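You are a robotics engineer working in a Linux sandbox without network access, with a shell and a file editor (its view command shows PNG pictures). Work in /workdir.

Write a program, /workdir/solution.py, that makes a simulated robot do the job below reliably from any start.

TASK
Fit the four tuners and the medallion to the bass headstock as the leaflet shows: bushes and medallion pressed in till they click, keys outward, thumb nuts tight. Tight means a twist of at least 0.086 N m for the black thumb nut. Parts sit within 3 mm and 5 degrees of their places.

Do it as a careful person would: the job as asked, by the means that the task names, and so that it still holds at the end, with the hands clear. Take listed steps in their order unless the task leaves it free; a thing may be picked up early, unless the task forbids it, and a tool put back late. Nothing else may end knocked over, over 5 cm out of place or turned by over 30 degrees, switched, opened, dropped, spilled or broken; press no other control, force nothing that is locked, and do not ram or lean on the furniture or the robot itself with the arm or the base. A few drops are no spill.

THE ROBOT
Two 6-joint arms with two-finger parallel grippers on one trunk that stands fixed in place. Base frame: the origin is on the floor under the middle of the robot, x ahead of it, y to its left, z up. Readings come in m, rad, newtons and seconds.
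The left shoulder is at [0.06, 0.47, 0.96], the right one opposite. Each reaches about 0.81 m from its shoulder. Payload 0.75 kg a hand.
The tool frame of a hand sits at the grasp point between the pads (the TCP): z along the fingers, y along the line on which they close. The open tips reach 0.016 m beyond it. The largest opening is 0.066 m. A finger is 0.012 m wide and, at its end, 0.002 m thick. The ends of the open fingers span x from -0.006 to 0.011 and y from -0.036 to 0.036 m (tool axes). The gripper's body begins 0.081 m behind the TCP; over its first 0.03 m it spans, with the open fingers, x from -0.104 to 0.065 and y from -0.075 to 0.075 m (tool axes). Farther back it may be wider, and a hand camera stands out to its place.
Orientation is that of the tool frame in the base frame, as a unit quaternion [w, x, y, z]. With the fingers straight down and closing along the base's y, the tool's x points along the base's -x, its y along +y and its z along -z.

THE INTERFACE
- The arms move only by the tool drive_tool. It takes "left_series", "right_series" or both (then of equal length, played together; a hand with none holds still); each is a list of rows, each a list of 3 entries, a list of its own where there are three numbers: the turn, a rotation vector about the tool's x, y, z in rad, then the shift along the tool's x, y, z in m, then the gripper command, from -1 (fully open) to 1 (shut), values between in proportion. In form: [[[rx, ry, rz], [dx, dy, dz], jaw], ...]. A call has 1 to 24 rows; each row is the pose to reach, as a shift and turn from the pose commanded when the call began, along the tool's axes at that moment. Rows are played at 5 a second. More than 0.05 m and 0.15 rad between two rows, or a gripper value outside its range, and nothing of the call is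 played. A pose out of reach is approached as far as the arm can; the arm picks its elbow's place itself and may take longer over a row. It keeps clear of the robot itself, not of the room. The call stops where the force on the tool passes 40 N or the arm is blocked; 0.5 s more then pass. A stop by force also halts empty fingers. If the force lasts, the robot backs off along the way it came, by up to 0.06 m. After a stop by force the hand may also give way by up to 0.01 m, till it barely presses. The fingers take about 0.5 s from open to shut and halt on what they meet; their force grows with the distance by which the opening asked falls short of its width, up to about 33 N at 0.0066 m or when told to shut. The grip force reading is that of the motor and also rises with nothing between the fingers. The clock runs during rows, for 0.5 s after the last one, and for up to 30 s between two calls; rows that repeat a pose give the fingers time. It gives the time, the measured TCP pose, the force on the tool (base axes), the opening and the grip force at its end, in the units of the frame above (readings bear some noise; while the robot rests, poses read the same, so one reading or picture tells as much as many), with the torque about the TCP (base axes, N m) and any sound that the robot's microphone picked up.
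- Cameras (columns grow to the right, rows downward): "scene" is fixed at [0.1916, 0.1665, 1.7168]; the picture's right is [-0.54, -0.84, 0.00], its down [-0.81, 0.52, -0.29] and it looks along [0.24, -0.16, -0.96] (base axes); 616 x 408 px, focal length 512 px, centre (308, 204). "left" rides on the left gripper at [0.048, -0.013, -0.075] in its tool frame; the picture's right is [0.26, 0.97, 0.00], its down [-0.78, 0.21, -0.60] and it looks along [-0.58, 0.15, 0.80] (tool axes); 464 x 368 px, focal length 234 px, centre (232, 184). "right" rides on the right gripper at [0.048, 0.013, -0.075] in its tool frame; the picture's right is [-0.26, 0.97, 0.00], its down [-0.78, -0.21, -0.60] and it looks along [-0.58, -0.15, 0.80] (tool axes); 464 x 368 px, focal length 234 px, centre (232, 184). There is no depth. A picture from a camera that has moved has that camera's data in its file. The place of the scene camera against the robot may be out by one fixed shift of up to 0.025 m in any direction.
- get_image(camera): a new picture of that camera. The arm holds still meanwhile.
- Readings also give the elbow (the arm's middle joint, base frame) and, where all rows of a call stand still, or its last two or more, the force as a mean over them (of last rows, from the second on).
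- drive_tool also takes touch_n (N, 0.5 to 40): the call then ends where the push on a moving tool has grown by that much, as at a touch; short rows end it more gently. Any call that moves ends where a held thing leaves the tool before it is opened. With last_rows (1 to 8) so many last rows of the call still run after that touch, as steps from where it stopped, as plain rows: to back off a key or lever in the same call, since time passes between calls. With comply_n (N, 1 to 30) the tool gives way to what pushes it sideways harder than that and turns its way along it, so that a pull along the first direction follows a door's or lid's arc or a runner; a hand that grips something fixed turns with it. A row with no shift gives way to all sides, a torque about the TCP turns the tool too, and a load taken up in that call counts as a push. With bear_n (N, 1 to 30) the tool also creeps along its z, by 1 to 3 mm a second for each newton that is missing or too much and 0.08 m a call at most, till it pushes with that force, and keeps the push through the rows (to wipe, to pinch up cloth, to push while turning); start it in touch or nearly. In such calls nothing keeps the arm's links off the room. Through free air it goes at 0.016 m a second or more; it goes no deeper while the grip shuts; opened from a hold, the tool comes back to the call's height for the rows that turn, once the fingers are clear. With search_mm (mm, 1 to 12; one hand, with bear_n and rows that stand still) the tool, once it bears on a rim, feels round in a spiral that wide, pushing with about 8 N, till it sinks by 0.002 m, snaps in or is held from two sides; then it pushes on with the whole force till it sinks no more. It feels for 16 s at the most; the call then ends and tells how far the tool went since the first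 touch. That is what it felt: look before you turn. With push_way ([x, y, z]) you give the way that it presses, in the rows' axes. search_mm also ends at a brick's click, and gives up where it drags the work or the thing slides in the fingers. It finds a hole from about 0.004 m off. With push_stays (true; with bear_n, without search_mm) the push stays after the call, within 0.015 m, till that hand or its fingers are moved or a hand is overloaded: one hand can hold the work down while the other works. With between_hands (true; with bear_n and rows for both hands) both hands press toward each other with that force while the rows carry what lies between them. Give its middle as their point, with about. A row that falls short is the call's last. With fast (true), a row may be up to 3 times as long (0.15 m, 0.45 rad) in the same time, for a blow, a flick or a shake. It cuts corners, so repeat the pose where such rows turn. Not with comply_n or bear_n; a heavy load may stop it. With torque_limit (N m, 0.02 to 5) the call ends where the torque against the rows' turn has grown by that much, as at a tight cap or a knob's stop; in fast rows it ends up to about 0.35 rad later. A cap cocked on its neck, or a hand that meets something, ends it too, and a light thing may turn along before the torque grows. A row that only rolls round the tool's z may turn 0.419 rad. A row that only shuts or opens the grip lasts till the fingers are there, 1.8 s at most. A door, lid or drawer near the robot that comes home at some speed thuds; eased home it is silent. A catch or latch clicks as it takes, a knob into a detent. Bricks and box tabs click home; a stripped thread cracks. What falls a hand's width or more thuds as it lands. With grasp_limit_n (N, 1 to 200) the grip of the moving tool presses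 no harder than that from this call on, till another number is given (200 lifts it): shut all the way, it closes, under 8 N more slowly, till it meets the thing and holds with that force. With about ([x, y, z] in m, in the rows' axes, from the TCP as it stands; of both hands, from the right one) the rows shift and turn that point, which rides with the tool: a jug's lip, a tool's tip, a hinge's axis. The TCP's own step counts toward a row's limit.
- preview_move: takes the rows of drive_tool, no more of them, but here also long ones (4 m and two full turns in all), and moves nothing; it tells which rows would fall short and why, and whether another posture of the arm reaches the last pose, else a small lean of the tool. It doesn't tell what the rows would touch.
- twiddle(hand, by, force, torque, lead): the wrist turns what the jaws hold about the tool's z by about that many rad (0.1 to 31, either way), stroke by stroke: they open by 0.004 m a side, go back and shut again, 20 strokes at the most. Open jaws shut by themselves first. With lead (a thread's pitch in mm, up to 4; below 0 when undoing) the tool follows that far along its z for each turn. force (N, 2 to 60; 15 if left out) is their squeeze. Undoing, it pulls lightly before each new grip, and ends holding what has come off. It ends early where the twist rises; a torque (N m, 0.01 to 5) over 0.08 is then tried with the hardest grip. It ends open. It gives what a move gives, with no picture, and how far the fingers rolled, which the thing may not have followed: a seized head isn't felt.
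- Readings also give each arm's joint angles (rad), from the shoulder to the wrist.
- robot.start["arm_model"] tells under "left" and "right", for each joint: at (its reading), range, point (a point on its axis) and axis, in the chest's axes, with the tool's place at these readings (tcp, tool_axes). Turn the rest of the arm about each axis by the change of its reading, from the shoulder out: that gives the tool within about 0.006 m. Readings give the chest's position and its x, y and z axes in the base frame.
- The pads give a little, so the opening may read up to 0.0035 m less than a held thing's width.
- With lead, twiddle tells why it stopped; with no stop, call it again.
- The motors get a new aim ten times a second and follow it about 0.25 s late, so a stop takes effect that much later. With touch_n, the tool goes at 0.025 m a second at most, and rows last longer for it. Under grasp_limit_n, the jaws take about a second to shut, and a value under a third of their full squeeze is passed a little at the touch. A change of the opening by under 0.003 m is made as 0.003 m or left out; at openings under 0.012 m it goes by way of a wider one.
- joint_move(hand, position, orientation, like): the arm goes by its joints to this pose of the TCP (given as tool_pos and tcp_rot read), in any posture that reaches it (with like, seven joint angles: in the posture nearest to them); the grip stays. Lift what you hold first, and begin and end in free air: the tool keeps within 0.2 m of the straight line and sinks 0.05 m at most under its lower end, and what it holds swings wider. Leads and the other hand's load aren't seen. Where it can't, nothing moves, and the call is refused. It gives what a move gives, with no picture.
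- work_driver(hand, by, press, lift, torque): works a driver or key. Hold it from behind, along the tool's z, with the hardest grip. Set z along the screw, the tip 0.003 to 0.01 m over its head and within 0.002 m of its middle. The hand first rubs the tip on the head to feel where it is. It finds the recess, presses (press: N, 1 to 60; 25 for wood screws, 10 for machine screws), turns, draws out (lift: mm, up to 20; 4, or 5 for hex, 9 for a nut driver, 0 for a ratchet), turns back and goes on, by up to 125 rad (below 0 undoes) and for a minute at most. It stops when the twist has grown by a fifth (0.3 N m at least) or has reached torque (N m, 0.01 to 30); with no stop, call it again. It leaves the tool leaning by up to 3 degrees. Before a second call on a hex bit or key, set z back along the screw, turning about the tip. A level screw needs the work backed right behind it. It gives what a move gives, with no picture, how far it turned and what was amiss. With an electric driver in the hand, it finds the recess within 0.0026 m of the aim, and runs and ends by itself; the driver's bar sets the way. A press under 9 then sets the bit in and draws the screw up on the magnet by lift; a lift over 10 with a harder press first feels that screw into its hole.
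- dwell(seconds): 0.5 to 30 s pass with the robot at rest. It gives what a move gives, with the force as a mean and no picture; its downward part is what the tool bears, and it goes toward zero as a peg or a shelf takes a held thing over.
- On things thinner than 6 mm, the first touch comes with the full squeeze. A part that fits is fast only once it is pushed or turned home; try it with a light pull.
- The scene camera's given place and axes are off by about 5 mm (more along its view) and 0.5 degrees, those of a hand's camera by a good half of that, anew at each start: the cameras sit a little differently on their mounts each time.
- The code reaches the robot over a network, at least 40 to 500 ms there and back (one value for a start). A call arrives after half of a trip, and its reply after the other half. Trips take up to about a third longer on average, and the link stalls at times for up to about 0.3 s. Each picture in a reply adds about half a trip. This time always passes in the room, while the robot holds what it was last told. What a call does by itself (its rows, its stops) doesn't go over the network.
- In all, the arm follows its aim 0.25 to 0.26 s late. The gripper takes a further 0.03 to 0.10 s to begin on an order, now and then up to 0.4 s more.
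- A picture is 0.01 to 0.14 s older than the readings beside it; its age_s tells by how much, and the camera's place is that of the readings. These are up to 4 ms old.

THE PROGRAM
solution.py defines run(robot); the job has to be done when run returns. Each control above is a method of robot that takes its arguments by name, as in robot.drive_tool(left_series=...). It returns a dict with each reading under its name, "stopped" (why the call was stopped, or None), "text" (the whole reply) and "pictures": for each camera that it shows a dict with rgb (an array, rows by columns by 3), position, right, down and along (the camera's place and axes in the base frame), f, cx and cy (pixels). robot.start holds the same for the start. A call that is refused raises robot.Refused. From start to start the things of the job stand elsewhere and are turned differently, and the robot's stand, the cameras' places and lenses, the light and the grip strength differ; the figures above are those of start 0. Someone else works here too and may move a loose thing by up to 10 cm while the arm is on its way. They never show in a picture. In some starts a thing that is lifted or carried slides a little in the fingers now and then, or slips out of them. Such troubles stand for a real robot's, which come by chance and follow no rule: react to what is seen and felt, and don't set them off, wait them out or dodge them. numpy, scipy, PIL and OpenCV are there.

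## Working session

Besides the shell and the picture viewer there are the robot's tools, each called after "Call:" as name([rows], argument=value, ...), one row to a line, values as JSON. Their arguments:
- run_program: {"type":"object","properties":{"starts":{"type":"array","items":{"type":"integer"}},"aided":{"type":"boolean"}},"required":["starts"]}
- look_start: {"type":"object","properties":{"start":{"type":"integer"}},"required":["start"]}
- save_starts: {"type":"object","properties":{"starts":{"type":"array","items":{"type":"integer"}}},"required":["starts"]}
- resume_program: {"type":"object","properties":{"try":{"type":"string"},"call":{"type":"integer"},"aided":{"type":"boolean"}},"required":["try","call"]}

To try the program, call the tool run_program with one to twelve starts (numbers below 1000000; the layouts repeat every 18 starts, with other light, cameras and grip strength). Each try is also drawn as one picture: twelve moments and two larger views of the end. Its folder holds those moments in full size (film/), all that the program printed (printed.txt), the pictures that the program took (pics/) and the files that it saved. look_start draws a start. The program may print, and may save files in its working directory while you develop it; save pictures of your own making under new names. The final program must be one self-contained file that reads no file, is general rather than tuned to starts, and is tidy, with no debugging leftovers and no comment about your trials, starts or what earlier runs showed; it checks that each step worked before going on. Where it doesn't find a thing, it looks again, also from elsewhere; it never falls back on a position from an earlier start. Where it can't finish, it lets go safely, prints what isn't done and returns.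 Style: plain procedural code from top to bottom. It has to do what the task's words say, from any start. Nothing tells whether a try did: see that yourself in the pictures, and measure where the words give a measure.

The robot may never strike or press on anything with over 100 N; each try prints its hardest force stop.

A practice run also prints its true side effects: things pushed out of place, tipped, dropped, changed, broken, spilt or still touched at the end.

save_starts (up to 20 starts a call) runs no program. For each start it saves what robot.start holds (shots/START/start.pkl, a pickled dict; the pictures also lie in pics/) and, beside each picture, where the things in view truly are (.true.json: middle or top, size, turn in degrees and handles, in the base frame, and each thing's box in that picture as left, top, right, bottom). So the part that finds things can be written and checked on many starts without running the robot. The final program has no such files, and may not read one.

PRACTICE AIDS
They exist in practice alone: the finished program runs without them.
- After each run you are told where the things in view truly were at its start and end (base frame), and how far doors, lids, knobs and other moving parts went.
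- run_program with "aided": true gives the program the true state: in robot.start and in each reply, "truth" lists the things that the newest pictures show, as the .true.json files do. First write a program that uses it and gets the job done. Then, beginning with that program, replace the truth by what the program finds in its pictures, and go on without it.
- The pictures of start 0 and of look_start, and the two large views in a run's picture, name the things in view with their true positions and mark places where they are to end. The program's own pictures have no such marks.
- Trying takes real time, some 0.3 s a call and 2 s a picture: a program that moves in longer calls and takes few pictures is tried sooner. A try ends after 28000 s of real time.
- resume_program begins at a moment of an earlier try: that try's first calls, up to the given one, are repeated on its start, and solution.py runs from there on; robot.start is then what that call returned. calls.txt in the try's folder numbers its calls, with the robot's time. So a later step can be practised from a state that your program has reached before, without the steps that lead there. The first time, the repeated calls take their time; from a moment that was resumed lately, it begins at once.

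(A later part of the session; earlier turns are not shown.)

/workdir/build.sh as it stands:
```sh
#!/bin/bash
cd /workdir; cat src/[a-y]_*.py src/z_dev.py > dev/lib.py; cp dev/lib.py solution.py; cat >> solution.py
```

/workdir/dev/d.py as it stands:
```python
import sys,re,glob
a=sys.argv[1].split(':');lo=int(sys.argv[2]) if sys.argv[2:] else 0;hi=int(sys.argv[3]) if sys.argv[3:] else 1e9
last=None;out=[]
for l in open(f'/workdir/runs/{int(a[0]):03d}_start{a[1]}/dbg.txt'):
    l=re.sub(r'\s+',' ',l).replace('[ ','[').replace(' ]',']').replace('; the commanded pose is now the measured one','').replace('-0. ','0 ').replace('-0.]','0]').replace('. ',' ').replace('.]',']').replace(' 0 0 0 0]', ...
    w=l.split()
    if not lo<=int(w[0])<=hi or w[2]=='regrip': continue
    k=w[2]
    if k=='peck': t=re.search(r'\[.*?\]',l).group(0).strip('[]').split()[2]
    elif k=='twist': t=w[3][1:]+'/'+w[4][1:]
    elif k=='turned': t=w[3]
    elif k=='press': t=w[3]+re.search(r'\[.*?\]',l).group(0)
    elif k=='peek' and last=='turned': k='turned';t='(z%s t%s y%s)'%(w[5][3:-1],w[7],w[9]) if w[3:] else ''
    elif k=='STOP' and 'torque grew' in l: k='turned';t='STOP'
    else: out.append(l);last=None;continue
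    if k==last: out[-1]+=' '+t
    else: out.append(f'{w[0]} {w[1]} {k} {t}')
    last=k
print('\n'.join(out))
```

```bash
cd /workdir; ls; ls dev | head -80; wc -l solution.py; cmp solution.py dev/final_067.py && echo same
```

```text
build.sh
dev
pics
runs
shots
solution.py
src
start0
v
base.py
cal1.py
cal2.py
cal3.py
cal4.py
cal4h.py
cal5.py
cal5h.py
cal6.py
cal7.py
cov.py
d.py
d.sh
dir.txt
e1.py
e10.py
e11.py
e12.py
e13.py
e14.py
e2.py
e3.py
e4.py
e5.py
e6.py
e7.py
e8.py
e9.py
ed.py
ev.sh
fg1.py
fg2.py
final.py
final_067.py
fr1.py
fr2.py
fr3.py
fr4.py
fr5.py
full.py
g.sh
gain.txt
geo.py
gp.sh
hump.py
kin0.py
lay.pkl
lib.py
mont.py
moved.py
mv.py
none.txt
ns.py
nuts.py
o1.py
o2.py
outline.npy
p1.py
p2.py
p3.py
p4.py
pb.py
pd.py
pj.py
pk.py
plot.py
pn.py
pr.py
pr2.py
q1.py
q2.pkl
q2.py
q3.py
q4.py
q5.py
q6.py
q7.py
s2.py
s3.py
seen.sh
1577 solution.py
same
```

```bash
cd /workdir; ./build.sh < dev/full.py; wc -l solution.py; python -m py_compile solution.py && echo ok; cat dev/full.py; cat dev/ev.sh
```

```text
1694 solution.py
ok

#!/bin/bash
for d in /workdir/runs/$(printf %03d $1)_start*; do echo "== ${d##*start}: $(grep -E "MISHAP|STOP|GONE|GAVE|HEARD|WRONG|NOTE" $d/dbg.txt | grep -v "torque grew" | grep -v "HEARD snap$" | sed -E 's/; the commanded.*//; s/\(the readings.*//; s/stopped in //; s/ hand\)/)/; s/ [0-9]+s / /; s/the force on the tool passed its limit at //; s/the held thing //' | grep -v "MISHAP row" | tr -s ' ' | head -${2:-8} | tr '\n' '|')"; done
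```

Call:
run_program(starts=[119,120,121,122,123,124,125,126,127,128,129,130])

```text
start 119: the program ran to its end; ended at 2190 s after 1455 calls; force stops 0; side effects: none; picture: runs/068_start119/film.png
truly, at the start (base frame, m): tuner plate middle [0.465, 0.171, 0.746], turned -104.0 degrees; geared string post middle [0.441, -0.069, 0.769], turned -90.0 degrees; tuner plate middle [0.407, 0.273, 0.746], turned -95.0 degrees; geared string post middle [0.441, -0.123, 0.769], turned -90.0 degrees; tuner plate middle [0.576, 0.194, 0.746], turned -84.0 degrees; geared string post middle [0.441, -0.177, 0.769], turned -90.0 degrees; tuner plate middle [0.569, 0.319, 0.746], turned -63.0 degrees; geared string post middle [0.441, -0.231, 0.769], turned -90.0 degrees; brass bush middle [0.352, 0.166, 0.757], turned -80.0 degrees; black thumb nut middle [0.361, -0.07, 0.766], turned -90.0 degrees; brass bush middle [0.361, 0.13, 0.757], turned -90.0 degrees; black thumb nut middle [0.361, -0.12, 0.766], turned -90.0 degrees; brass bush middle [0.361, 0.08, 0.757], turned -90.0 degrees; black thumb nut middle [0.361, -0.17, 0.766], turned -90.0 degrees; brass bush middle [0.373, 0.016, 0.757], turned -89.0 degrees; black thumb nut middle [0.361, -0.22, 0.766], turned -90.0 degrees
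truly, at the end (base frame, m): tuner plate middle [0.578, 0.018, 0.79], turned 91.0 degrees; geared string post middle [0.512, 0.108, 0.772], turned -71.0 degrees; tuner plate middle [0.578, 0.087, 0.79], turned 90.0 degrees; geared string post middle [0.554, 0.088, 0.772], turned -74.0 degrees; tuner plate middle [0.488, 0.108, 0.79], turned -89.0 degrees; geared string post middle [0.512, 0.038, 0.772], turned -95.0 degrees; tuner plate middle [0.487, 0.038, 0.79], turned -89.0 degrees; geared string post middle [0.554, 0.018, 0.772], turned -81.0 degrees; black thumb nut middle [0.554, 0.111, 0.796], turned -50.0 degrees; black thumb nut middle [0.512, 0.085, 0.796], turned -64.0 degrees; black thumb nut middle [0.554, 0.041, 0.796], turned -60.0 degrees; brass bush middle [0.554, 0.018, 0.78], turned -73.0 degrees; black thumb nut middle [0.512, 0.015, 0.796], turned -95.0 degrees; black wound coil middle [0.527, 0.478, 0.746], turned -94.0 degrees; cream wound coil middle [0.587, 0.478, 0.746], turned -87.0 degrees
All parts are at their seats.

start 120: the program ran to its end; ended at 2456 s after 1385 calls; force stops 0; side effects: none; picture: runs/068_start120/film.png
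truly, at the start (base frame, m): tuner plate middle [0.451, 0.163, 0.746], turned -77.0 degrees; geared string post middle [0.441, -0.069, 0.769], turned -90.0 degrees; tuner plate middle [0.407, 0.343, 0.746], turned -111.0 degrees; geared string post middle [0.441, -0.123, 0.769], turned -90.0 degrees; tuner plate middle [0.553, 0.22, 0.746], turned -89.0 degrees; geared string post middle [0.441, -0.177, 0.769], turned -90.0 degrees; tuner plate middle [0.67, 0.317, 0.746], turned -89.0 degrees; geared string post middle [0.441, -0.231, 0.769], turned -90.0 degrees; brass bush middle [0.369, 0.166, 0.757], turned -97.0 degrees; black thumb nut middle [0.361, -0.07, 0.766], turned -90.0 degrees; brass bush middle [0.361, 0.13, 0.757], turned -90.0 degrees; black thumb nut middle [0.361, -0.12, 0.766], turned -90.0 degrees; brass bush middle [0.35, 0.094, 0.757], turned -88.0 degrees; black thumb nut middle [0.361, -0.17, 0.766], turned -90.0 degrees; brass bush middle [0.372, 0.048, 0.757], turned -89.0 degrees; black thumb nut middle [0.361, -0.22, 0.766], turned -90.0 degrees
truly, at the end (base frame, m): tuner plate middle [0.578, 0.018, 0.79], turned 90.0 degrees; geared string post middle [0.512, 0.108, 0.772], turned -76.0 degrees; tuner plate middle [0.578, 0.088, 0.79], turned 90.0 degrees; geared string post middle [0.554, 0.088, 0.772], turned -64.0 degrees; tuner plate middle [0.488, 0.109, 0.79], turned -89.0 degrees; geared string post middle [0.512, 0.038, 0.772], turned -79.0 degrees; tuner plate middle [0.487, 0.039, 0.79], turned -90.0 degrees; geared string post middle [0.554, 0.018, 0.772], turned -80.0 degrees; black thumb nut middle [0.554, 0.111, 0.796], turned -58.0 degrees; black thumb nut middle [0.512, 0.085, 0.796], turned -58.0 degrees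; black thumb nut middle [0.554, 0.041, 0.796], turned -76.0 degrees; brass bush middle [0.554, 0.018, 0.78], turned -75.0 degrees; black thumb nut middle [0.512, 0.015, 0.796], turned -83.0 degrees; red jumper middle [0.461, 0.484, 0.748], turned -78.0 degrees; black wound coil middle [0.527, 0.478, 0.746], turned -94.0 degrees; cream wound coil middle [0.587, 0.478, 0.746], turned -87.0 degrees
Trouble with a plate: stopped in row 6 (left hand): the held thing left the tool; the commanded pose is now the measured one
All parts are at their seats.

start 121: the program ran to its end; ended at 2871 s after 1742 calls; force stops 0; side effects: none; picture: runs/068_start121/film.png
truly, at the start (base frame, m): tuner plate middle [0.47, 0.202, 0.746], turned -87.0 degrees; geared string post middle [0.441, -0.069, 0.769], turned -90.0 degrees; tuner plate middle [0.452, 0.328, 0.746], turned -127.0 degrees; geared string post middle [0.441, -0.123, 0.769], turned -90.0 degrees; tuner plate middle [0.571, 0.21, 0.746], turned -89.0 degrees; geared string post middle [0.441, -0.177, 0.769], turned -90.0 degrees; tuner plate middle [0.697, 0.293, 0.746], turned -102.0 degrees; geared string post middle [0.441, -0.231, 0.769], turned -90.0 degrees; brass bush middle [0.361, 0.179, 0.757], turned -95.0 degrees; black thumb nut middle [0.361, -0.07, 0.766], turned -90.0 degrees; brass bush middle [0.355, 0.115, 0.757], turned -86.0 degrees; black thumb nut middle [0.361, -0.12, 0.766], turned -90.0 degrees; brass bush middle [0.361, 0.08, 0.757], turned -90.0 degrees; black thumb nut middle [0.361, -0.17, 0.766], turned -90.0 degrees; brass bush middle [0.361, 0.03, 0.757], turned -90.0 degrees; black thumb nut middle [0.361, -0.22, 0.766], turned -90.0 degrees
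truly, at the end (base frame, m): tuner plate middle [0.578, 0.017, 0.79], turned 90.0 degrees; geared string post middle [0.512, 0.108, 0.772], turned -73.0 degrees; tuner plate middle [0.578, 0.088, 0.79], turned 90.0 degrees; geared string post middle [0.554, 0.088, 0.772], turned -67.0 degrees; tuner plate middle [0.487, 0.109, 0.79], turned -90.0 degrees; geared string post middle [0.512, 0.038, 0.772], turned -81.0 degrees; tuner plate middle [0.488, 0.038, 0.79], turned -90.0 degrees; geared string post middle [0.554, 0.018, 0.772], turned -82.0 degrees; black thumb nut middle [0.554, 0.111, 0.796], turned -76.0 degrees; black thumb nut middle [0.512, 0.085, 0.796], turned -64.0 degrees; black thumb nut middle [0.554, 0.041, 0.796], turned -87.0 degrees; brass bush middle [0.554, 0.018, 0.78], turned -75.0 degrees; black thumb nut middle [0.512, 0.015, 0.796], turned -82.0 degrees; round blue medallion middle [0.533, -0.024, 0.783], turned -101.0 degrees; red jumper middle [0.461, 0.484, 0.748], turned -78.0 degrees; steel pole piece middle [0.371, 0.513, 0.755], turned -90.0 degrees
Trouble with a plate: the plate has been moved
Trouble with a plate: stopped in row 4 (left hand): the held thing left the tool; the commanded pose is now the measured one
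Trouble with a post: stopped in row 5 (right hand): the held thing left the tool; the commanded pose is now the measured one
Trouble with a post: stopped in row 6 (right hand): the held thing left the tool; the commanded pose is now the measured one
All parts are at their seats.

start 122: the program ran to its end; ended at 2750 s after 1897 calls; force stops 2, the hardest at 176 N; side effects: none; picture: runs/068_start122/film.png
truly, at the start (base frame, m): tuner plate middle [0.461, 0.171, 0.746], turned -117.0 degrees; geared string post middle [0.441, -0.069, 0.769], turned -90.0 degrees; tuner plate middle [0.409, 0.295, 0.746], turned -127.0 degrees; geared string post middle [0.441, -0.123, 0.769], turned -90.0 degrees; tuner plate middle [0.591, 0.203, 0.746], turned -87.0 degrees; geared string post middle [0.441, -0.177, 0.769], turned -90.0 degrees; tuner plate middle [0.697, 0.299, 0.746], turned -47.0 degrees; geared string post middle [0.441, -0.231, 0.769], turned -90.0 degrees; brass bush middle [0.358, 0.165, 0.757], turned -92.0 degrees; black thumb nut middle [0.361, -0.07, 0.766], turned -90.0 degrees; brass bush middle [0.368, 0.115, 0.757], turned -98.0 degrees; black thumb nut middle [0.361, -0.12, 0.766], turned -90.0 degrees; brass bush middle [0.361, 0.08, 0.757], turned -90.0 degrees; black thumb nut middle [0.361, -0.17, 0.766], turned -90.0 degrees; brass bush middle [0.353, 0.016, 0.757], turned -89.0 degrees; black thumb nut middle [0.361, -0.22, 0.766], turned -90.0 degrees
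truly, at the end (base frame, m): tuner plate middle [0.578, 0.018, 0.79], turned 90.0 degrees; geared string post middle [0.512, 0.108, 0.772], turned -72.0 degrees; tuner plate middle [0.578, 0.088, 0.79], turned 90.0 degrees; tuner plate middle [0.487, 0.108, 0.79], turned -90.0 degrees; geared string post middle [0.512, 0.038, 0.772], turned -80.0 degrees; tuner plate middle [0.487, 0.039, 0.79], turned -90.0 degrees; geared string post middle [0.554, 0.018, 0.772], turned -82.0 degrees; black thumb nut middle [0.554, 0.111, 0.796], turned -62.0 degrees; black thumb nut middle [0.512, 0.085, 0.796], turned -76.0 degrees; black thumb nut middle [0.554, 0.041, 0.796], turned -76.0 degrees; brass bush middle [0.554, 0.018, 0.78], turned -70.0 degrees; black thumb nut middle [0.512, 0.015, 0.796], turned -101.0 degrees; round blue medallion middle [0.533, -0.024, 0.783], turned -102.0 degrees; red jumper middle [0.461, 0.484, 0.748], turned -78.0 degrees; black wound coil middle [0.527, 0.478, 0.746], turned -94.0 degrees; cream wound coil middle [0.587, 0.478, 0.746], turned -87.0 degrees
All parts are at their seats.

start 123: the program ran to its end; ended at 2417 s after 1437 calls; force stops 0; side effects: none; picture: runs/068_start123/film.png
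truly, at the start (base frame, m): tuner plate middle [0.445, 0.088, 0.746], turned -90.0 degrees; geared string post middle [0.441, -0.069, 0.769], turned -90.0 degrees; tuner plate middle [0.428, 0.304, 0.746], turned -120.0 degrees; geared string post middle [0.441, -0.123, 0.769], turned -90.0 degrees; tuner plate middle [0.512, 0.196, 0.746], turned -84.0 degrees; geared string post middle [0.441, -0.177, 0.769], turned -90.0 degrees; tuner plate middle [0.56, 0.351, 0.746], turned -87.0 degrees; geared string post middle [0.441, -0.231, 0.769], turned -90.0 degrees; brass bush middle [0.371, 0.166, 0.757], turned -93.0 degrees; black thumb nut middle [0.361, -0.07, 0.766], turned -90.0 degrees; brass bush middle [0.352, 0.116, 0.757], turned -87.0 degrees; black thumb nut middle [0.361, -0.12, 0.766], turned -90.0 degrees; brass bush middle [0.361, 0.08, 0.757], turned -90.0 degrees; black thumb nut middle [0.361, -0.17, 0.766], turned -90.0 degrees; brass bush middle [0.361, 0.03, 0.757], turned -90.0 degrees; black thumb nut middle [0.361, -0.22, 0.766], turned -90.0 degrees
truly, at the end (base frame, m): tuner plate middle [0.578, 0.017, 0.79], turned 90.0 degrees; geared string post middle [0.512, 0.108, 0.772], turned -72.0 degrees; tuner plate middle [0.578, 0.088, 0.79], turned 90.0 degrees; geared string post middle [0.554, 0.088, 0.772], turned -70.0 degrees; tuner plate middle [0.487, 0.039, 0.79], turned -90.0 degrees; geared string post middle [0.512, 0.038, 0.772], turned -78.0 degrees; tuner plate middle [0.487, 0.109, 0.79], turned -90.0 degrees; geared string post middle [0.554, 0.018, 0.772], turned -66.0 degrees; black thumb nut middle [0.554, 0.111, 0.796], turned -62.0 degrees; black thumb nut middle [0.512, 0.085, 0.796], turned -61.0 degrees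; black thumb nut middle [0.554, 0.041, 0.796], turned -77.0 degrees; brass bush middle [0.554, 0.018, 0.78], turned -72.0 degrees; black thumb nut middle [0.512, 0.015, 0.796], turned -79.0 degrees; round blue medallion middle [0.533, -0.024, 0.783], turned -100.0 degrees; red jumper middle [0.461, 0.484, 0.748], turned -78.0 degrees; steel pole piece middle [0.371, 0.513, 0.755], turned -90.0 degrees
All parts are at their seats.

start 124: the program ran to its end; ended at 2213 s after 1433 calls; force stops 0; side effects: none; picture: runs/068_start124/film.png
truly, at the start (base frame, m): tuner plate middle [0.45, 0.182, 0.746], turned -67.0 degrees; geared string post middle [0.441, -0.069, 0.769], turned -90.0 degrees; tuner plate middle [0.414, 0.327, 0.746], turned -74.0 degrees; geared string post middle [0.441, -0.123, 0.769], turned -90.0 degrees; tuner plate middle [0.579, 0.196, 0.746], turned -77.0 degrees; geared string post middle [0.441, -0.177, 0.769], turned -90.0 degrees; tuner plate middle [0.579, 0.319, 0.746], turned -84.0 degrees; geared string post middle [0.441, -0.231, 0.769], turned -90.0 degrees; brass bush middle [0.354, 0.166, 0.757], turned -99.0 degrees; black thumb nut middle [0.361, -0.07, 0.766], turned -90.0 degrees; brass bush middle [0.361, 0.13, 0.757], turned -90.0 degrees; black thumb nut middle [0.361, -0.12, 0.766], turned -90.0 degrees; brass bush middle [0.361, 0.08, 0.757], turned -90.0 degrees; black thumb nut middle [0.361, -0.17, 0.766], turned -90.0 degrees; brass bush middle [0.368, 0.015, 0.757], turned -90.0 degrees; black thumb nut middle [0.361, -0.22, 0.766], turned -90.0 degrees
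truly, at the end (base frame, m): tuner plate middle [0.578, 0.017, 0.79], turned 90.0 degrees; geared string post middle [0.512, 0.108, 0.772], turned -68.0 degrees; tuner plate middle [0.578, 0.088, 0.79], turned 91.0 degrees; tuner plate middle [0.488, 0.039, 0.79], turned -89.0 degrees; geared string post middle [0.512, 0.038, 0.772], turned -92.0 degrees; tuner plate middle [0.488, 0.108, 0.79], turned -89.0 degrees; geared string post middle [0.554, 0.018, 0.772], turned -85.0 degrees; black thumb nut middle [0.554, 0.111, 0.796], turned -61.0 degrees; black thumb nut middle [0.512, 0.085, 0.796], turned -63.0 degrees; black thumb nut middle [0.554, 0.041, 0.796], turned -103.0 degrees; brass bush middle [0.554, 0.018, 0.78], turned -69.0 degrees; black thumb nut middle [0.512, 0.015, 0.796], turned -92.0 degrees; red jumper middle [0.461, 0.484, 0.748], turned -78.0 degrees; black wound coil middle [0.527, 0.478, 0.746], turned -94.0 degrees; cream wound coil middle [0.587, 0.478, 0.746], turned -87.0 degrees
Trouble with a post: stopped in row 6 (left hand): the held thing left the tool; the commanded pose is now the measured one
All parts are at their seats.

start 125: the program ran to its end; ended at 2629 s after 1470 calls; force stops 0; side effects: none; picture: runs/068_start125/film.png
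truly, at the start (base frame, m): tuner plate middle [0.469, 0.22, 0.746], turned -76.0 degrees; geared string post middle [0.441, -0.069, 0.769], turned -90.0 degrees; tuner plate middle [0.468, 0.348, 0.746], turned -73.0 degrees; geared string post middle [0.441, -0.123, 0.769], turned -90.0 degrees; tuner plate middle [0.581, 0.215, 0.746], turned -95.0 degrees; geared string post middle [0.441, -0.177, 0.769], turned -90.0 degrees; tuner plate middle [0.704, 0.24, 0.746], turned -69.0 degrees; geared string post middle [0.441, -0.231, 0.769], turned -90.0 degrees; brass bush middle [0.365, 0.165, 0.757], turned -96.0 degrees; black thumb nut middle [0.361, -0.07, 0.766], turned -90.0 degrees; brass bush middle [0.361, 0.13, 0.757], turned -90.0 degrees; black thumb nut middle [0.361, -0.12, 0.766], turned -90.0 degrees; brass bush middle [0.361, 0.08, 0.757], turned -90.0 degrees; black thumb nut middle [0.361, -0.17, 0.766], turned -90.0 degrees; brass bush middle [0.361, 0.03, 0.757], turned -90.0 degrees; black thumb nut middle [0.361, -0.22, 0.766], turned -90.0 degrees
truly, at the end (base frame, m): tuner plate middle [0.578, 0.018, 0.79], turned 90.0 degrees; geared string post middle [0.512, 0.108, 0.772], turned -72.0 degrees; tuner plate middle [0.578, 0.088, 0.79], turned 90.0 degrees; geared string post middle [0.554, 0.088, 0.772], turned -69.0 degrees; tuner plate middle [0.487, 0.109, 0.79], turned -90.0 degrees; geared string post middle [0.512, 0.038, 0.772], turned -77.0 degrees; tuner plate middle [0.488, 0.039, 0.79], turned -91.0 degrees; geared string post middle [0.554, 0.018, 0.772], turned -80.0 degrees; black thumb nut middle [0.554, 0.111, 0.796], turned -62.0 degrees; black thumb nut middle [0.512, 0.085, 0.796], turned -76.0 degrees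; black thumb nut middle [0.554, 0.041, 0.796], turned -63.0 degrees; brass bush middle [0.554, 0.018, 0.78], turned -74.0 degrees; black thumb nut middle [0.512, 0.015, 0.796], turned -96.0 degrees; round blue medallion middle [0.533, -0.024, 0.783], turned -102.0 degrees; red jumper middle [0.461, 0.484, 0.748], turned -78.0 degrees; steel pole piece middle [0.371, 0.513, 0.755], turned -90.0 degrees
Trouble with a plate: stopped in row 5 (left hand): the held thing left the tool; the commanded pose is now the measured one
All parts are at their seats.

start 126: the program ran to its end; ended at 2190 s after 1427 calls; force stops 0; side effects: none; picture: runs/068_start126/film.png
truly, at the start (base frame, m): tuner plate middle [0.455, 0.162, 0.746], turned -78.0 degrees; geared string post middle [0.441, -0.069, 0.769], turned -90.0 degrees; tuner plate middle [0.424, 0.283, 0.746], turned -104.0 degrees; geared string post middle [0.441, -0.123, 0.769], turned -90.0 degrees; tuner plate middle [0.574, 0.18, 0.746], turned -75.0 degrees; geared string post middle [0.441, -0.177, 0.769], turned -90.0 degrees; tuner plate middle [0.565, 0.317, 0.746], turned -90.0 degrees; geared string post middle [0.441, -0.231, 0.769], turned -90.0 degrees; brass bush middle [0.361, 0.18, 0.757], turned -90.0 degrees; black thumb nut middle [0.361, -0.07, 0.766], turned -90.0 degrees; brass bush middle [0.371, 0.113, 0.757], turned -92.0 degrees; black thumb nut middle [0.361, -0.12, 0.766], turned -90.0 degrees; brass bush middle [0.35, 0.067, 0.757], turned -94.0 degrees; black thumb nut middle [0.361, -0.17, 0.766], turned -90.0 degrees; brass bush middle [0.361, 0.03, 0.757], turned -90.0 degrees; black thumb nut middle [0.361, -0.22, 0.766], turned -90.0 degrees
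truly, at the end (base frame, m): tuner plate middle [0.578, 0.018, 0.79], turned 90.0 degrees; geared string post middle [0.512, 0.108, 0.772], turned -79.0 degrees; tuner plate middle [0.579, 0.087, 0.79], turned 90.0 degrees; geared string post middle [0.554, 0.088, 0.772], turned -69.0 degrees; tuner plate middle [0.487, 0.039, 0.79], turned -90.0 degrees; geared string post middle [0.512, 0.038, 0.772], turned -83.0 degrees; tuner plate middle [0.488, 0.109, 0.79], turned -90.0 degrees; geared string post middle [0.554, 0.018, 0.772], turned -74.0 degrees; black thumb nut middle [0.554, 0.111, 0.796], turned -65.0 degrees; black thumb nut middle [0.512, 0.085, 0.796], turned -74.0 degrees; black thumb nut middle [0.554, 0.041, 0.796], turned -76.0 degrees; brass bush middle [0.554, 0.018, 0.78], turned -101.0 degrees; black thumb nut middle [0.512, 0.015, 0.796], turned -78.0 degrees; round blue medallion middle [0.533, -0.024, 0.783], turned -100.0 degrees; black wound coil middle [0.527, 0.478, 0.746], turned -94.0 degrees; cream wound coil middle [0.587, 0.478, 0.746], turned -87.0 degrees
All parts are at their seats.

start 127: the program ran to its end; ended at 2630 s after 1395 calls; force stops 0; side effects: none; picture: runs/068_start127/film.png
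truly, at the start (base frame, m): tuner plate middle [0.461, 0.142, 0.746], turned -88.0 degrees; geared string post middle [0.441, -0.069, 0.769], turned -90.0 degrees; tuner plate middle [0.433, 0.295, 0.746], turned -68.0 degrees; geared string post middle [0.441, -0.123, 0.769], turned -90.0 degrees; tuner plate middle [0.568, 0.176, 0.746], turned -80.0 degrees; geared string post middle [0.441, -0.177, 0.769], turned -90.0 degrees; tuner plate middle [0.571, 0.329, 0.746], turned -76.0 degrees; geared string post middle [0.441, -0.231, 0.769], turned -90.0 degrees; brass bush middle [0.361, 0.18, 0.757], turned -91.0 degrees; black thumb nut middle [0.361, -0.07, 0.766], turned -90.0 degrees; brass bush middle [0.361, 0.13, 0.757], turned -90.0 degrees; black thumb nut middle [0.361, -0.12, 0.766], turned -90.0 degrees; brass bush middle [0.35, 0.097, 0.757], turned -88.0 degrees; black thumb nut middle [0.361, -0.17, 0.766], turned -90.0 degrees; brass bush middle [0.361, 0.03, 0.757], turned -90.0 degrees; black thumb nut middle [0.361, -0.22, 0.766], turned -90.0 degrees
truly, at the end (base frame, m): tuner plate middle [0.578, 0.017, 0.79], turned 88.0 degrees; geared string post middle [0.512, 0.108, 0.772], turned -70.0 degrees; tuner plate middle [0.578, 0.087, 0.79], turned 90.0 degrees; geared string post middle [0.554, 0.088, 0.772], turned -69.0 degrees; tuner plate middle [0.488, 0.039, 0.79], turned -89.0 degrees; geared string post middle [0.512, 0.038, 0.772], turned -80.0 degrees; tuner plate middle [0.487, 0.108, 0.79], turned -89.0 degrees; geared string post middle [0.554, 0.018, 0.772], turned -81.0 degrees; black thumb nut middle [0.554, 0.111, 0.796], turned -60.0 degrees; black thumb nut middle [0.512, 0.085, 0.796], turned -79.0 degrees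; black thumb nut middle [0.554, 0.041, 0.796], turned -97.0 degrees; brass bush middle [0.554, 0.018, 0.78], turned -76.0 degrees; black thumb nut middle [0.512, 0.015, 0.796], turned -92.0 degrees; black wound coil middle [0.527, 0.478, 0.746], turned -94.0 degrees; cream wound coil middle [0.587, 0.478, 0.746], turned -87.0 degrees; tuner leaflet middle [0.726, 0.055, 0.873], turned -90.0 degrees
All parts are at their seats.

start 128: the program ran to its end; ended at 2237 s after 1366 calls; force stops 0; side effects: none; picture: runs/068_start128/film.png
truly, at the start (base frame, m): tuner plate middle [0.46, 0.117, 0.746], turned -120.0 degrees; geared string post middle [0.441, -0.069, 0.769], turned -90.0 degrees; tuner plate middle [0.453, 0.282, 0.746], turned -59.0 degrees; geared string post middle [0.441, -0.123, 0.769], turned -90.0 degrees; tuner plate middle [0.574, 0.203, 0.746], turned -89.0 degrees; geared string post middle [0.441, -0.177, 0.769], turned -90.0 degrees; tuner plate middle [0.614, 0.334, 0.746], turned -62.0 degrees; geared string post middle [0.441, -0.231, 0.769], turned -90.0 degrees; brass bush middle [0.361, 0.18, 0.757], turned -90.0 degrees; black thumb nut middle [0.361, -0.07, 0.766], turned -90.0 degrees; brass bush middle [0.354, 0.115, 0.757], turned -93.0 degrees; black thumb nut middle [0.361, -0.12, 0.766], turned -90.0 degrees; brass bush middle [0.361, 0.08, 0.757], turned -90.0 degrees; black thumb nut middle [0.361, -0.17, 0.766], turned -90.0 degrees; brass bush middle [0.361, 0.03, 0.757], turned -90.0 degrees; black thumb nut middle [0.361, -0.22, 0.766], turned -90.0 degrees
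truly, at the end (base frame, m): tuner plate middle [0.578, 0.017, 0.79], turned 89.0 degrees; geared string post middle [0.512, 0.108, 0.772], turned -80.0 degrees; tuner plate middle [0.578, 0.088, 0.79], turned 90.0 degrees; geared string post middle [0.554, 0.088, 0.772], turned -58.0 degrees; tuner plate middle [0.488, 0.038, 0.79], turned -90.0 degrees; geared string post middle [0.512, 0.038, 0.772], turned -92.0 degrees; tuner plate middle [0.488, 0.109, 0.79], turned -90.0 degrees; geared string post middle [0.554, 0.018, 0.772], turned -90.0 degrees; black thumb nut middle [0.554, 0.111, 0.796], turned -90.0 degrees; black thumb nut middle [0.512, 0.085, 0.796], turned -77.0 degrees; black thumb nut middle [0.554, 0.041, 0.796], turned -62.0 degrees; brass bush middle [0.554, 0.018, 0.78], turned -68.0 degrees; black thumb nut middle [0.512, 0.015, 0.796], turned -97.0 degrees
All parts are at their seats.

start 129: the program ran to its end; ended at 2177 s after 1505 calls; force stops 0; side effects: none; picture: runs/068_start129/film.png
truly, at the start (base frame, m): tuner plate middle [0.456, 0.178, 0.746], turned -79.0 degrees; geared string post middle [0.441, -0.069, 0.769], turned -90.0 degrees; tuner plate middle [0.464, 0.287, 0.746], turned -81.0 degrees; geared string post middle [0.441, -0.123, 0.769], turned -90.0 degrees; tuner plate middle [0.58, 0.207, 0.746], turned -89.0 degrees; geared string post middle [0.441, -0.177, 0.769], turned -90.0 degrees; tuner plate middle [0.685, 0.312, 0.746], turned -72.0 degrees; geared string post middle [0.441, -0.231, 0.769], turned -90.0 degrees; brass bush middle [0.354, 0.195, 0.757], turned -90.0 degrees; black thumb nut middle [0.361, -0.07, 0.766], turned -90.0 degrees; brass bush middle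 [0.358, 0.155, 0.757], turned -105.0 degrees; black thumb nut middle [0.361, -0.12, 0.766], turned -90.0 degrees; brass bush middle [0.363, 0.112, 0.757], turned -89.0 degrees; black thumb nut middle [0.361, -0.17, 0.766], turned -90.0 degrees; brass bush middle [0.355, 0.048, 0.757], turned -86.0 degrees; black thumb nut middle [0.361, -0.22, 0.766], turned -90.0 degrees
truly, at the end (base frame, m): tuner plate middle [0.578, 0.017, 0.79], turned 90.0 degrees; geared string post middle [0.512, 0.108, 0.772], turned -73.0 degrees; tuner plate middle [0.578, 0.088, 0.79], turned 92.0 degrees; geared string post middle [0.554, 0.088, 0.772], turned -69.0 degrees; tuner plate middle [0.488, 0.108, 0.79], turned -90.0 degrees; geared string post middle [0.512, 0.038, 0.772], turned -83.0 degrees; tuner plate middle [0.487, 0.039, 0.79], turned -89.0 degrees; geared string post middle [0.554, 0.018, 0.772], turned -81.0 degrees; black thumb nut middle [0.554, 0.111, 0.796], turned -63.0 degrees; black thumb nut middle [0.512, 0.085, 0.796], turned -79.0 degrees; black thumb nut middle [0.554, 0.041, 0.796], turned -66.0 degrees; brass bush middle [0.554, 0.018, 0.78], turned -66.0 degrees; black thumb nut middle [0.512, 0.015, 0.796], turned -81.0 degrees; round blue medallion middle [0.533, -0.024, 0.783], turned -106.0 degrees; red jumper middle [0.461, 0.484, 0.748], turned -78.0 degrees; black wound coil middle [0.527, 0.478, 0.746], turned -94.0 degrees
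All parts are at their seats.

start 130: the program ran to its end; ended at 2974 s after 1574 calls; force stops 0; side effects: none; picture: runs/068_start130/film.png
truly, at the start (base frame, m): tuner plate middle [0.46, 0.17, 0.746], turned -61.0 degrees; geared string post middle [0.441, -0.069, 0.769], turned -90.0 degrees; tuner plate middle [0.473, 0.306, 0.746], turned -94.0 degrees; geared string post middle [0.441, -0.123, 0.769], turned -90.0 degrees; tuner plate middle [0.576, 0.202, 0.746], turned -75.0 degrees; geared string post middle [0.441, -0.177, 0.769], turned -90.0 degrees; tuner plate middle [0.614, 0.349, 0.746], turned -57.0 degrees; geared string post middle [0.441, -0.231, 0.769], turned -90.0 degrees; brass bush middle [0.349, 0.189, 0.757], turned -89.0 degrees; black thumb nut middle [0.361, -0.07, 0.766], turned -90.0 degrees; brass bush middle [0.361, 0.13, 0.757], turned -90.0 degrees; black thumb nut middle [0.361, -0.12, 0.766], turned -90.0 degrees; brass bush middle [0.365, 0.096, 0.757], turned -93.0 degrees; black thumb nut middle [0.361, -0.17, 0.766], turned -90.0 degrees; brass bush middle [0.361, 0.03, 0.757], turned -90.0 degrees; black thumb nut middle [0.361, -0.22, 0.766], turned -90.0 degrees
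truly, at the end (base frame, m): tuner plate middle [0.578, 0.018, 0.79], turned 90.0 degrees; geared string post middle [0.512, 0.108, 0.772], turned -73.0 degrees; tuner plate middle [0.578, 0.088, 0.79], turned 90.0 degrees; geared string post middle [0.554, 0.088, 0.772], turned -67.0 degrees; tuner plate middle [0.488, 0.039, 0.79], turned -90.0 degrees; geared string post middle [0.512, 0.038, 0.772], turned -71.0 degrees; tuner plate middle [0.488, 0.109, 0.79], turned -89.0 degrees; geared string post middle [0.554, 0.018, 0.772], turned -93.0 degrees; black thumb nut middle [0.554, 0.111, 0.796], turned -77.0 degrees; black thumb nut middle [0.512, 0.085, 0.796], turned -90.0 degrees; black thumb nut middle [0.554, 0.041, 0.796], turned -99.0 degrees; brass bush middle [0.554, 0.018, 0.78], turned -80.0 degrees; black thumb nut middle [0.512, 0.015, 0.796], turned -81.0 degrees; round blue medallion middle [0.533, -0.024, 0.783], turned -102.0 degrees; steel pole piece middle [0.371, 0.513, 0.755], turned -90.0 degrees; steel pole piece middle [0.371, 0.555, 0.755], turned -90.0 degrees
Trouble with a plate: the plate has been moved
All parts are at their seats.
```

```bash
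cd /workdir; dev/ev.sh 68 12; grep -n "STOP" runs/068_start122/dbg.txt | grep -v "torque grew" | head -20
```

```text
== 119: 481 GONE plate [0.59 0.34 0.74]|
== 120: 501 STOP row 6 (left): left the tool|
== 121: 475 MISHAP the plate has been moved|540 STOP row 4 (left): left the tool|1534 STOP row 5 (right): left the tool|1587 STOP row 6 (right): left the tool|
== 122: 260 STOP row 2 (left): 40 N |570 STOP row 2 (left): 176 N |
== 123: 
== 124: 1101 STOP row 6 (left): left the tool|
== 125: 283 NOTE tilted [ 1.06 -3.47 -4.32]|519 STOP row 5 (left): left the tool|
== 126: 
== 127: 
== 128: 1195 HEARD pop|
== 129: 
== 130: 615 MISHAP the plate has been moved|1429 HEARD pop|
116:260 340s STOP stopped in row 2 (left hand): the force on the tool passed its limit at 40 N (the readings are from after the stop); the commanded pose is now the measured one
312:570 689s STOP stopped in row 2 (left hand): the force on the tool passed its limit at 176 N (the readings are from after the stop); the commanded pose is now the measured one
```

```bash
cd /workdir; python dev/d.py 68:122 480 600 | cut -c1-220; cat dev/mv.py | head -40
```

```text
483 593s head [-0.3 0.3 0 0 0 0.1] 0.84
483 593s sight3 [0.5 -0.3 -1.5 0 0 0] 0.84
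483 593s placed 0.84
485 594s head [-0.3 0.4 -0.1 0 0 0] 0.87
488 597s sight1 [-0.6 -0.1] 0.47
495 607s peck 0.6 0.3 0.4 0.4
498 610s over [0 -0.4 0.4] F [-7 0 2] gap 0.0122
499 611s press 5[0.9 -0.2 -0.7] 8[0.8 -0.6 -1.6]
502 614s sight1 [-1.1 -0.1] 0.45
509 622s peck 0.5 0.6 0.5 0.5
512 626s over [-0.6 -0.1 0.5] F [1 1 1] gap 0.0122
513 627s press 5[-0.4 -0.2 -0.6] 8[-0.4 -0.2 -0.8] 11[-0.4 -0.2 -1.1] 14[-0.3 -0.3 -1.6]
518 632s sight1 [-0.8 -0.1] 0.48
520 634s peck 1.4 1.1 0.4 0.6 0.4 0.4
525 641s over [0.1 -0.2 0.4] F [-6 0 1] gap 0.0122
526 642s press 5[0.4 -0.1 -0.7] 8[0.4 -0.1 -0.9] 11[0 -0.2 -1.1] 14[0.2 -0.1 -1.4]
538 653s head [-0.1 0.3] 0.77
538 653s sight3 [-0.4 0.1 0.2 0 0 0] 0.83
538 653s placed 0.83
540 655s head [-0.6 0.1 -0.1 0 0 0] 0.89
543 658s sight1 [0.1 0.2] 0.59
549 666s peck 0.2 0.7 0.5 0.5
552 670s over [-0.2 -0.1 0.5] F [-4 -1 0] gap 0.0122
553 671s press 5[-0.6 0.2 -0.7] 8[-0.2 0.1 -1] 11[-0.1 0.1 -1.2] 14[-0.3 0.1 -1.5]
558 675s sight1 [-0.3 0.2] 0.48
562 680s peck 0.5 0.4 0.3 0.1
565 684s over [-0.2 -0.4 0.1] F [1 1 2] gap 0.0122
566 685s press 5[0.5 -0.6 -0.5] 8[0.6 -0.7 -1]
570 689s STOP stopped in row 2 (left hand): the force on the tool passed its limit at 176 N (the readings are from after the stop)
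570 689s press 11[-2.5 5.8 -1.2]
572 691s sight1 [-0.1 -0.2] 0.62
577 697s peck 0.2 -1 -1.2 -1.2 -2
581 702s over [-0.5 -1.1 -2] F [-5 -1 1] gap 0.0119
584 706s peck -0.1 0 -0.4 -1 -1.4
588 711s over [0.3 -0.7 -1.4] F [-3 0 -1] gap 0.0122
598 723s peck -0.5 -1.3 -1.7
600 726s over [0.3 -0.9 -1.7] F [0 0 1] gap 0.0122
import sys; sys.path.insert(0,'dev')
from lib import *
r=sys.argv[1]; load(r); a=r.split(':'); M=pickle.load(open(f'/workdir/runs/{int(a[0]):03d}_start{a[1]}/moves.pkl','rb'))
for m in M:
    if int(sys.argv[2])<=m['n']<=int(sys.argv[3]):
        p,A=forward(m['hand'],m['q']); print(m['n'],m['hand'][0],m['rows'],(m['q']/DEG).round(1),((p+A@TIP)*1e3).round(1),m['F'].round())
```

```bash
cd /workdir; cat src/b_move.py
```

```text
# ---------------------------------------------------------------- moving

def listen(reply):
    """Counts the parts that are heard to click home, less those that pop out."""
    heard = str(reply.get("heard"))
    state["clicks"] += ("snap" in heard or "click" in heard) - ("pop" in heard)
    return reply


def note(reply):
    state["reading"] = listen(reply)


def reading(hand, name):
    return np.array(state["reading"][f"{hand}_{name}"])


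def read_joints(hand):
    """The joint angles, refined by the finer reading of the TCP's pose."""
    q = np.delete(reading(hand, "joint angles"), 2) * JOINT_SIGNS[hand]
    place, axes, jacobian = chain(hand, q)
    read_axes = Rotation.from_quat(np.roll(reading(hand, "tcp_rot"), -1)).as_matrix()
    miss = np.r_[reading(hand, "tool_pos") - place, rotvec(read_axes @ axes.T)]
    weighted = jacobian.T * np.repeat([100, 1], 3)
    return q + np.linalg.solve(weighted @ jacobian + np.eye(6), weighted @ miss)


def true_joints(hand):
    return read_joints(hand) + state["errors"][hand][:6]


def tool(hand):
    """Where the TCP truly is."""
    return forward(hand, true_joints(hand))


def aim(hand):
    """The true joint angles that the arm was last told to take."""
    return inverse(hand, *state["told"][hand]) + state["errors"][hand][:6]


def steer(hand, q, way=0.0, force=np.zeros(3)):
    """The aim that brings the soft joints to q, each coming the given way, while the TCP pushes with force."""
    load = 21.7 * (rot_y(q[1]) @ UPPER_ARM)[0] + 12.9 * FOREARM * np.sin(q[1] + q[2])
    sag = np.array([0, 2.43 * load, 10, 0, -1, 0]) * 1e-3 + state["drift"][hand]
    friction = np.array([2.2, 4.3 + 1.28 * abs(load), 6.5, 2, 2, 1]) * 1e-3
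    return q - sag + friction * np.clip(way / 1e-3, -1, 1) + force @ chain(hand, q)[2][:3] / STIFFNESS


def jaw_for(hand):
    return float(np.clip(1 - 2 * state["gap"][hand] / FULL_GAP, -1, 1))


def reset_aim(hand):
    """Tells the arm to stay where it is, so that its aim is known again; where it may not, it backs off first."""
    robot = state["robot"]
    for _ in range(6):
        place, axes = state["told"][hand] = forward(hand, steer(hand, read_joints(hand)))
        orientation = np.roll(Rotation.from_matrix(axes).as_quat(), 1)
        try:
            return note(robot.joint_move(hand=hand, position=place.tolist(), orientation=orientation.tolist()))
        except robot.Refused:
            shift = (0.01 * UP + 0.02 * (SHOULDER[hand] - place)) @ axes
            note(robot.drive_tool(**{f"{hand}_series": [[[0, 0, 0], shift.tolist(), jaw_for(hand)]]}))
    raise RuntimeError(f"the {hand} arm is stuck")


def stride(hand, a, b, pace):
    """How many rows it takes from one set of joint angles to another."""
    if np.allclose(a[:5], b[:5]):
        return abs(a[5] - b[5]) / 0.4
    (start, frame), (place, axes) = forward(hand, a), forward(hand, b)
    return max(norm(place - start) / pace, norm(rotvec(frame.T @ axes)) / 0.14)


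def play(hand, aims, gap=None, **options):
    """Drives the arm through a list of aims; tells why it stopped, if it did."""
    if gap is not None:
        state["gap"][hand] = gap
    jaw, poses = jaw_for(hand), []
    for a, b in zip([aim(hand)] + aims, aims):
        count = int(stride(hand, a, b, 0.047)) + 1
        poses += [forward(hand, q - state["errors"][hand][:6]) for q in np.linspace(a, b, count + 1)[1:]]
    for first in range(0, len(poses), 24):
        (start, frame), batch = state["told"][hand], poses[first:first + 24]
        rows = [[rotvec(frame.T @ axes).tolist(), (frame.T @ (place - start)).tolist(), jaw] for place, axes in batch]
        note(state["robot"].drive_tool(**{f"{hand}_series": rows}, **options))
        state["told"][hand] = batch[-1]
        stopped = state["reading"]["stopped"]
        if stopped:
            for either in sorted(HANDS, key=lambda either: either != hand):
                reset_aim(either)
            return stopped
    return None


def follow(hand, path, pace, learning=0.0, push=0.0, **options):
    """Follows path, which gives true joint angles for 0 to 1, in rows no longer than pace, and rests at its end.

    In free air, the share learning of what the joints miss goes into later aims. In touch, it bears down with push.
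    """
    count = int(4.2 * max(stride(hand, path(s), path(s + 0.25), pace) for s in (0, 0.25, 0.5, 0.75))) + 1
    stations = [path(s) for s in np.linspace(0, 1, count + 1)]
    aims = [steer(hand, b, (b - a) * count, -UP * push) for a, b in zip(stations, stations[1:])]
    stopped = play(hand, aims + [aims[-1], steer(hand, stations[-1], 0, -UP * push)], **options)
    if stopped:
        raise RuntimeError(stopped)
    if norm(tool(hand)[0] - forward(hand, stations[-1])[0]) > 0.02:
        reset_aim(hand)
        raise RuntimeError(f"the {hand} hand is not where it was sent")
    lesson = learning * np.clip(true_joints(hand) - stations[-1], -0.006, 0.006)
    state["drift"][hand] = np.clip(state["drift"][hand] + lesson, -0.01, 0.01)


def lowest_tip(hand, q):
    """The height of the lower fingertip at the joint angles q, were the fingers wide open."""
    place, axes = forward(hand, q)
    return (place + axes @ TIP)[2] - abs(axes[2, 1]) * FULL_GAP / 2


def swing(hand, place, axes, **options):
    """Goes to a pose by the joints, in a slight arc, so that the fingers don't dip on the way."""
    start, goal = true_joints(hand), inverse(hand, place, axes)
    first, last = lowest_tip(hand, start), lowest_tip(hand, goal)
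    arc = 0.012 * min(abs(goal - start).max(), 1)**2

    def path(s):
        q = start + (goal - start) * s
        dip = first + (last - first) * s + arc * np.sin(np.pi * s) - lowest_tip(hand, q)
        q[1] += max(dip, 0) / chain(hand, q)[2][2, 1]
        return q

    follow(hand, path, 0.044, 0.15, **options)


def where(hand, point):
    """Where a point of the tool is."""
    place, axes = tool(hand)
    return place + axes @ point


def slide(hand, point, place, axes=None, pace=0.012, **options):
    """Takes a point of the tool to a place in a straight line, while the tool turns to axes."""
    here, now = where(hand, point), tool(hand)[1]
    turn = np.zeros(3) if axes is None else rotvec(axes @ now.T)

    def path(s):
        frame = rot(turn * s) @ now
        return inverse(hand, here + (place - here) * s - frame @ point, frame)

    follow(hand, path, pace, **options)


def nudge(hand, point, shift, turn=0.0, **options):
    """Shifts a point of the tool a little by the shoulder and the wrist alone, which step the finest."""
    q = true_joints(hand)
    _, axes, jacobian = chain(hand, q)
    moves = jacobian[:3] + np.cross(jacobian[3:].T, axes @ point).T
    change, used = np.zeros(6), [1, 3, 4, 5]
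    change[used] = np.linalg.solve(np.vstack([moves, jacobian[5]])[:, used], np.r_[shift, turn])
    change /= max(abs(change).max() / 0.12, 1)
    follow(hand, lambda s: q + change * s, 0.004, **options)


def settle(hand, point, place, within, height, tries=8):
    """Nudges a point of the tool till it is about within a distance of a place and a height of its level."""
    for leeway in np.linspace(1, 1.7, tries):
        miss = place - where(hand, point)
        if norm(miss[:2]) < within * leeway and abs(miss[2]) < height * leeway:
            break
        nudge(hand, point, miss, learning=0.25)


def set_gap(hand, gap, **options):
    play(hand, [aim(hand)], gap, **options)
    return float(reading(hand, "finger_gap"))
```

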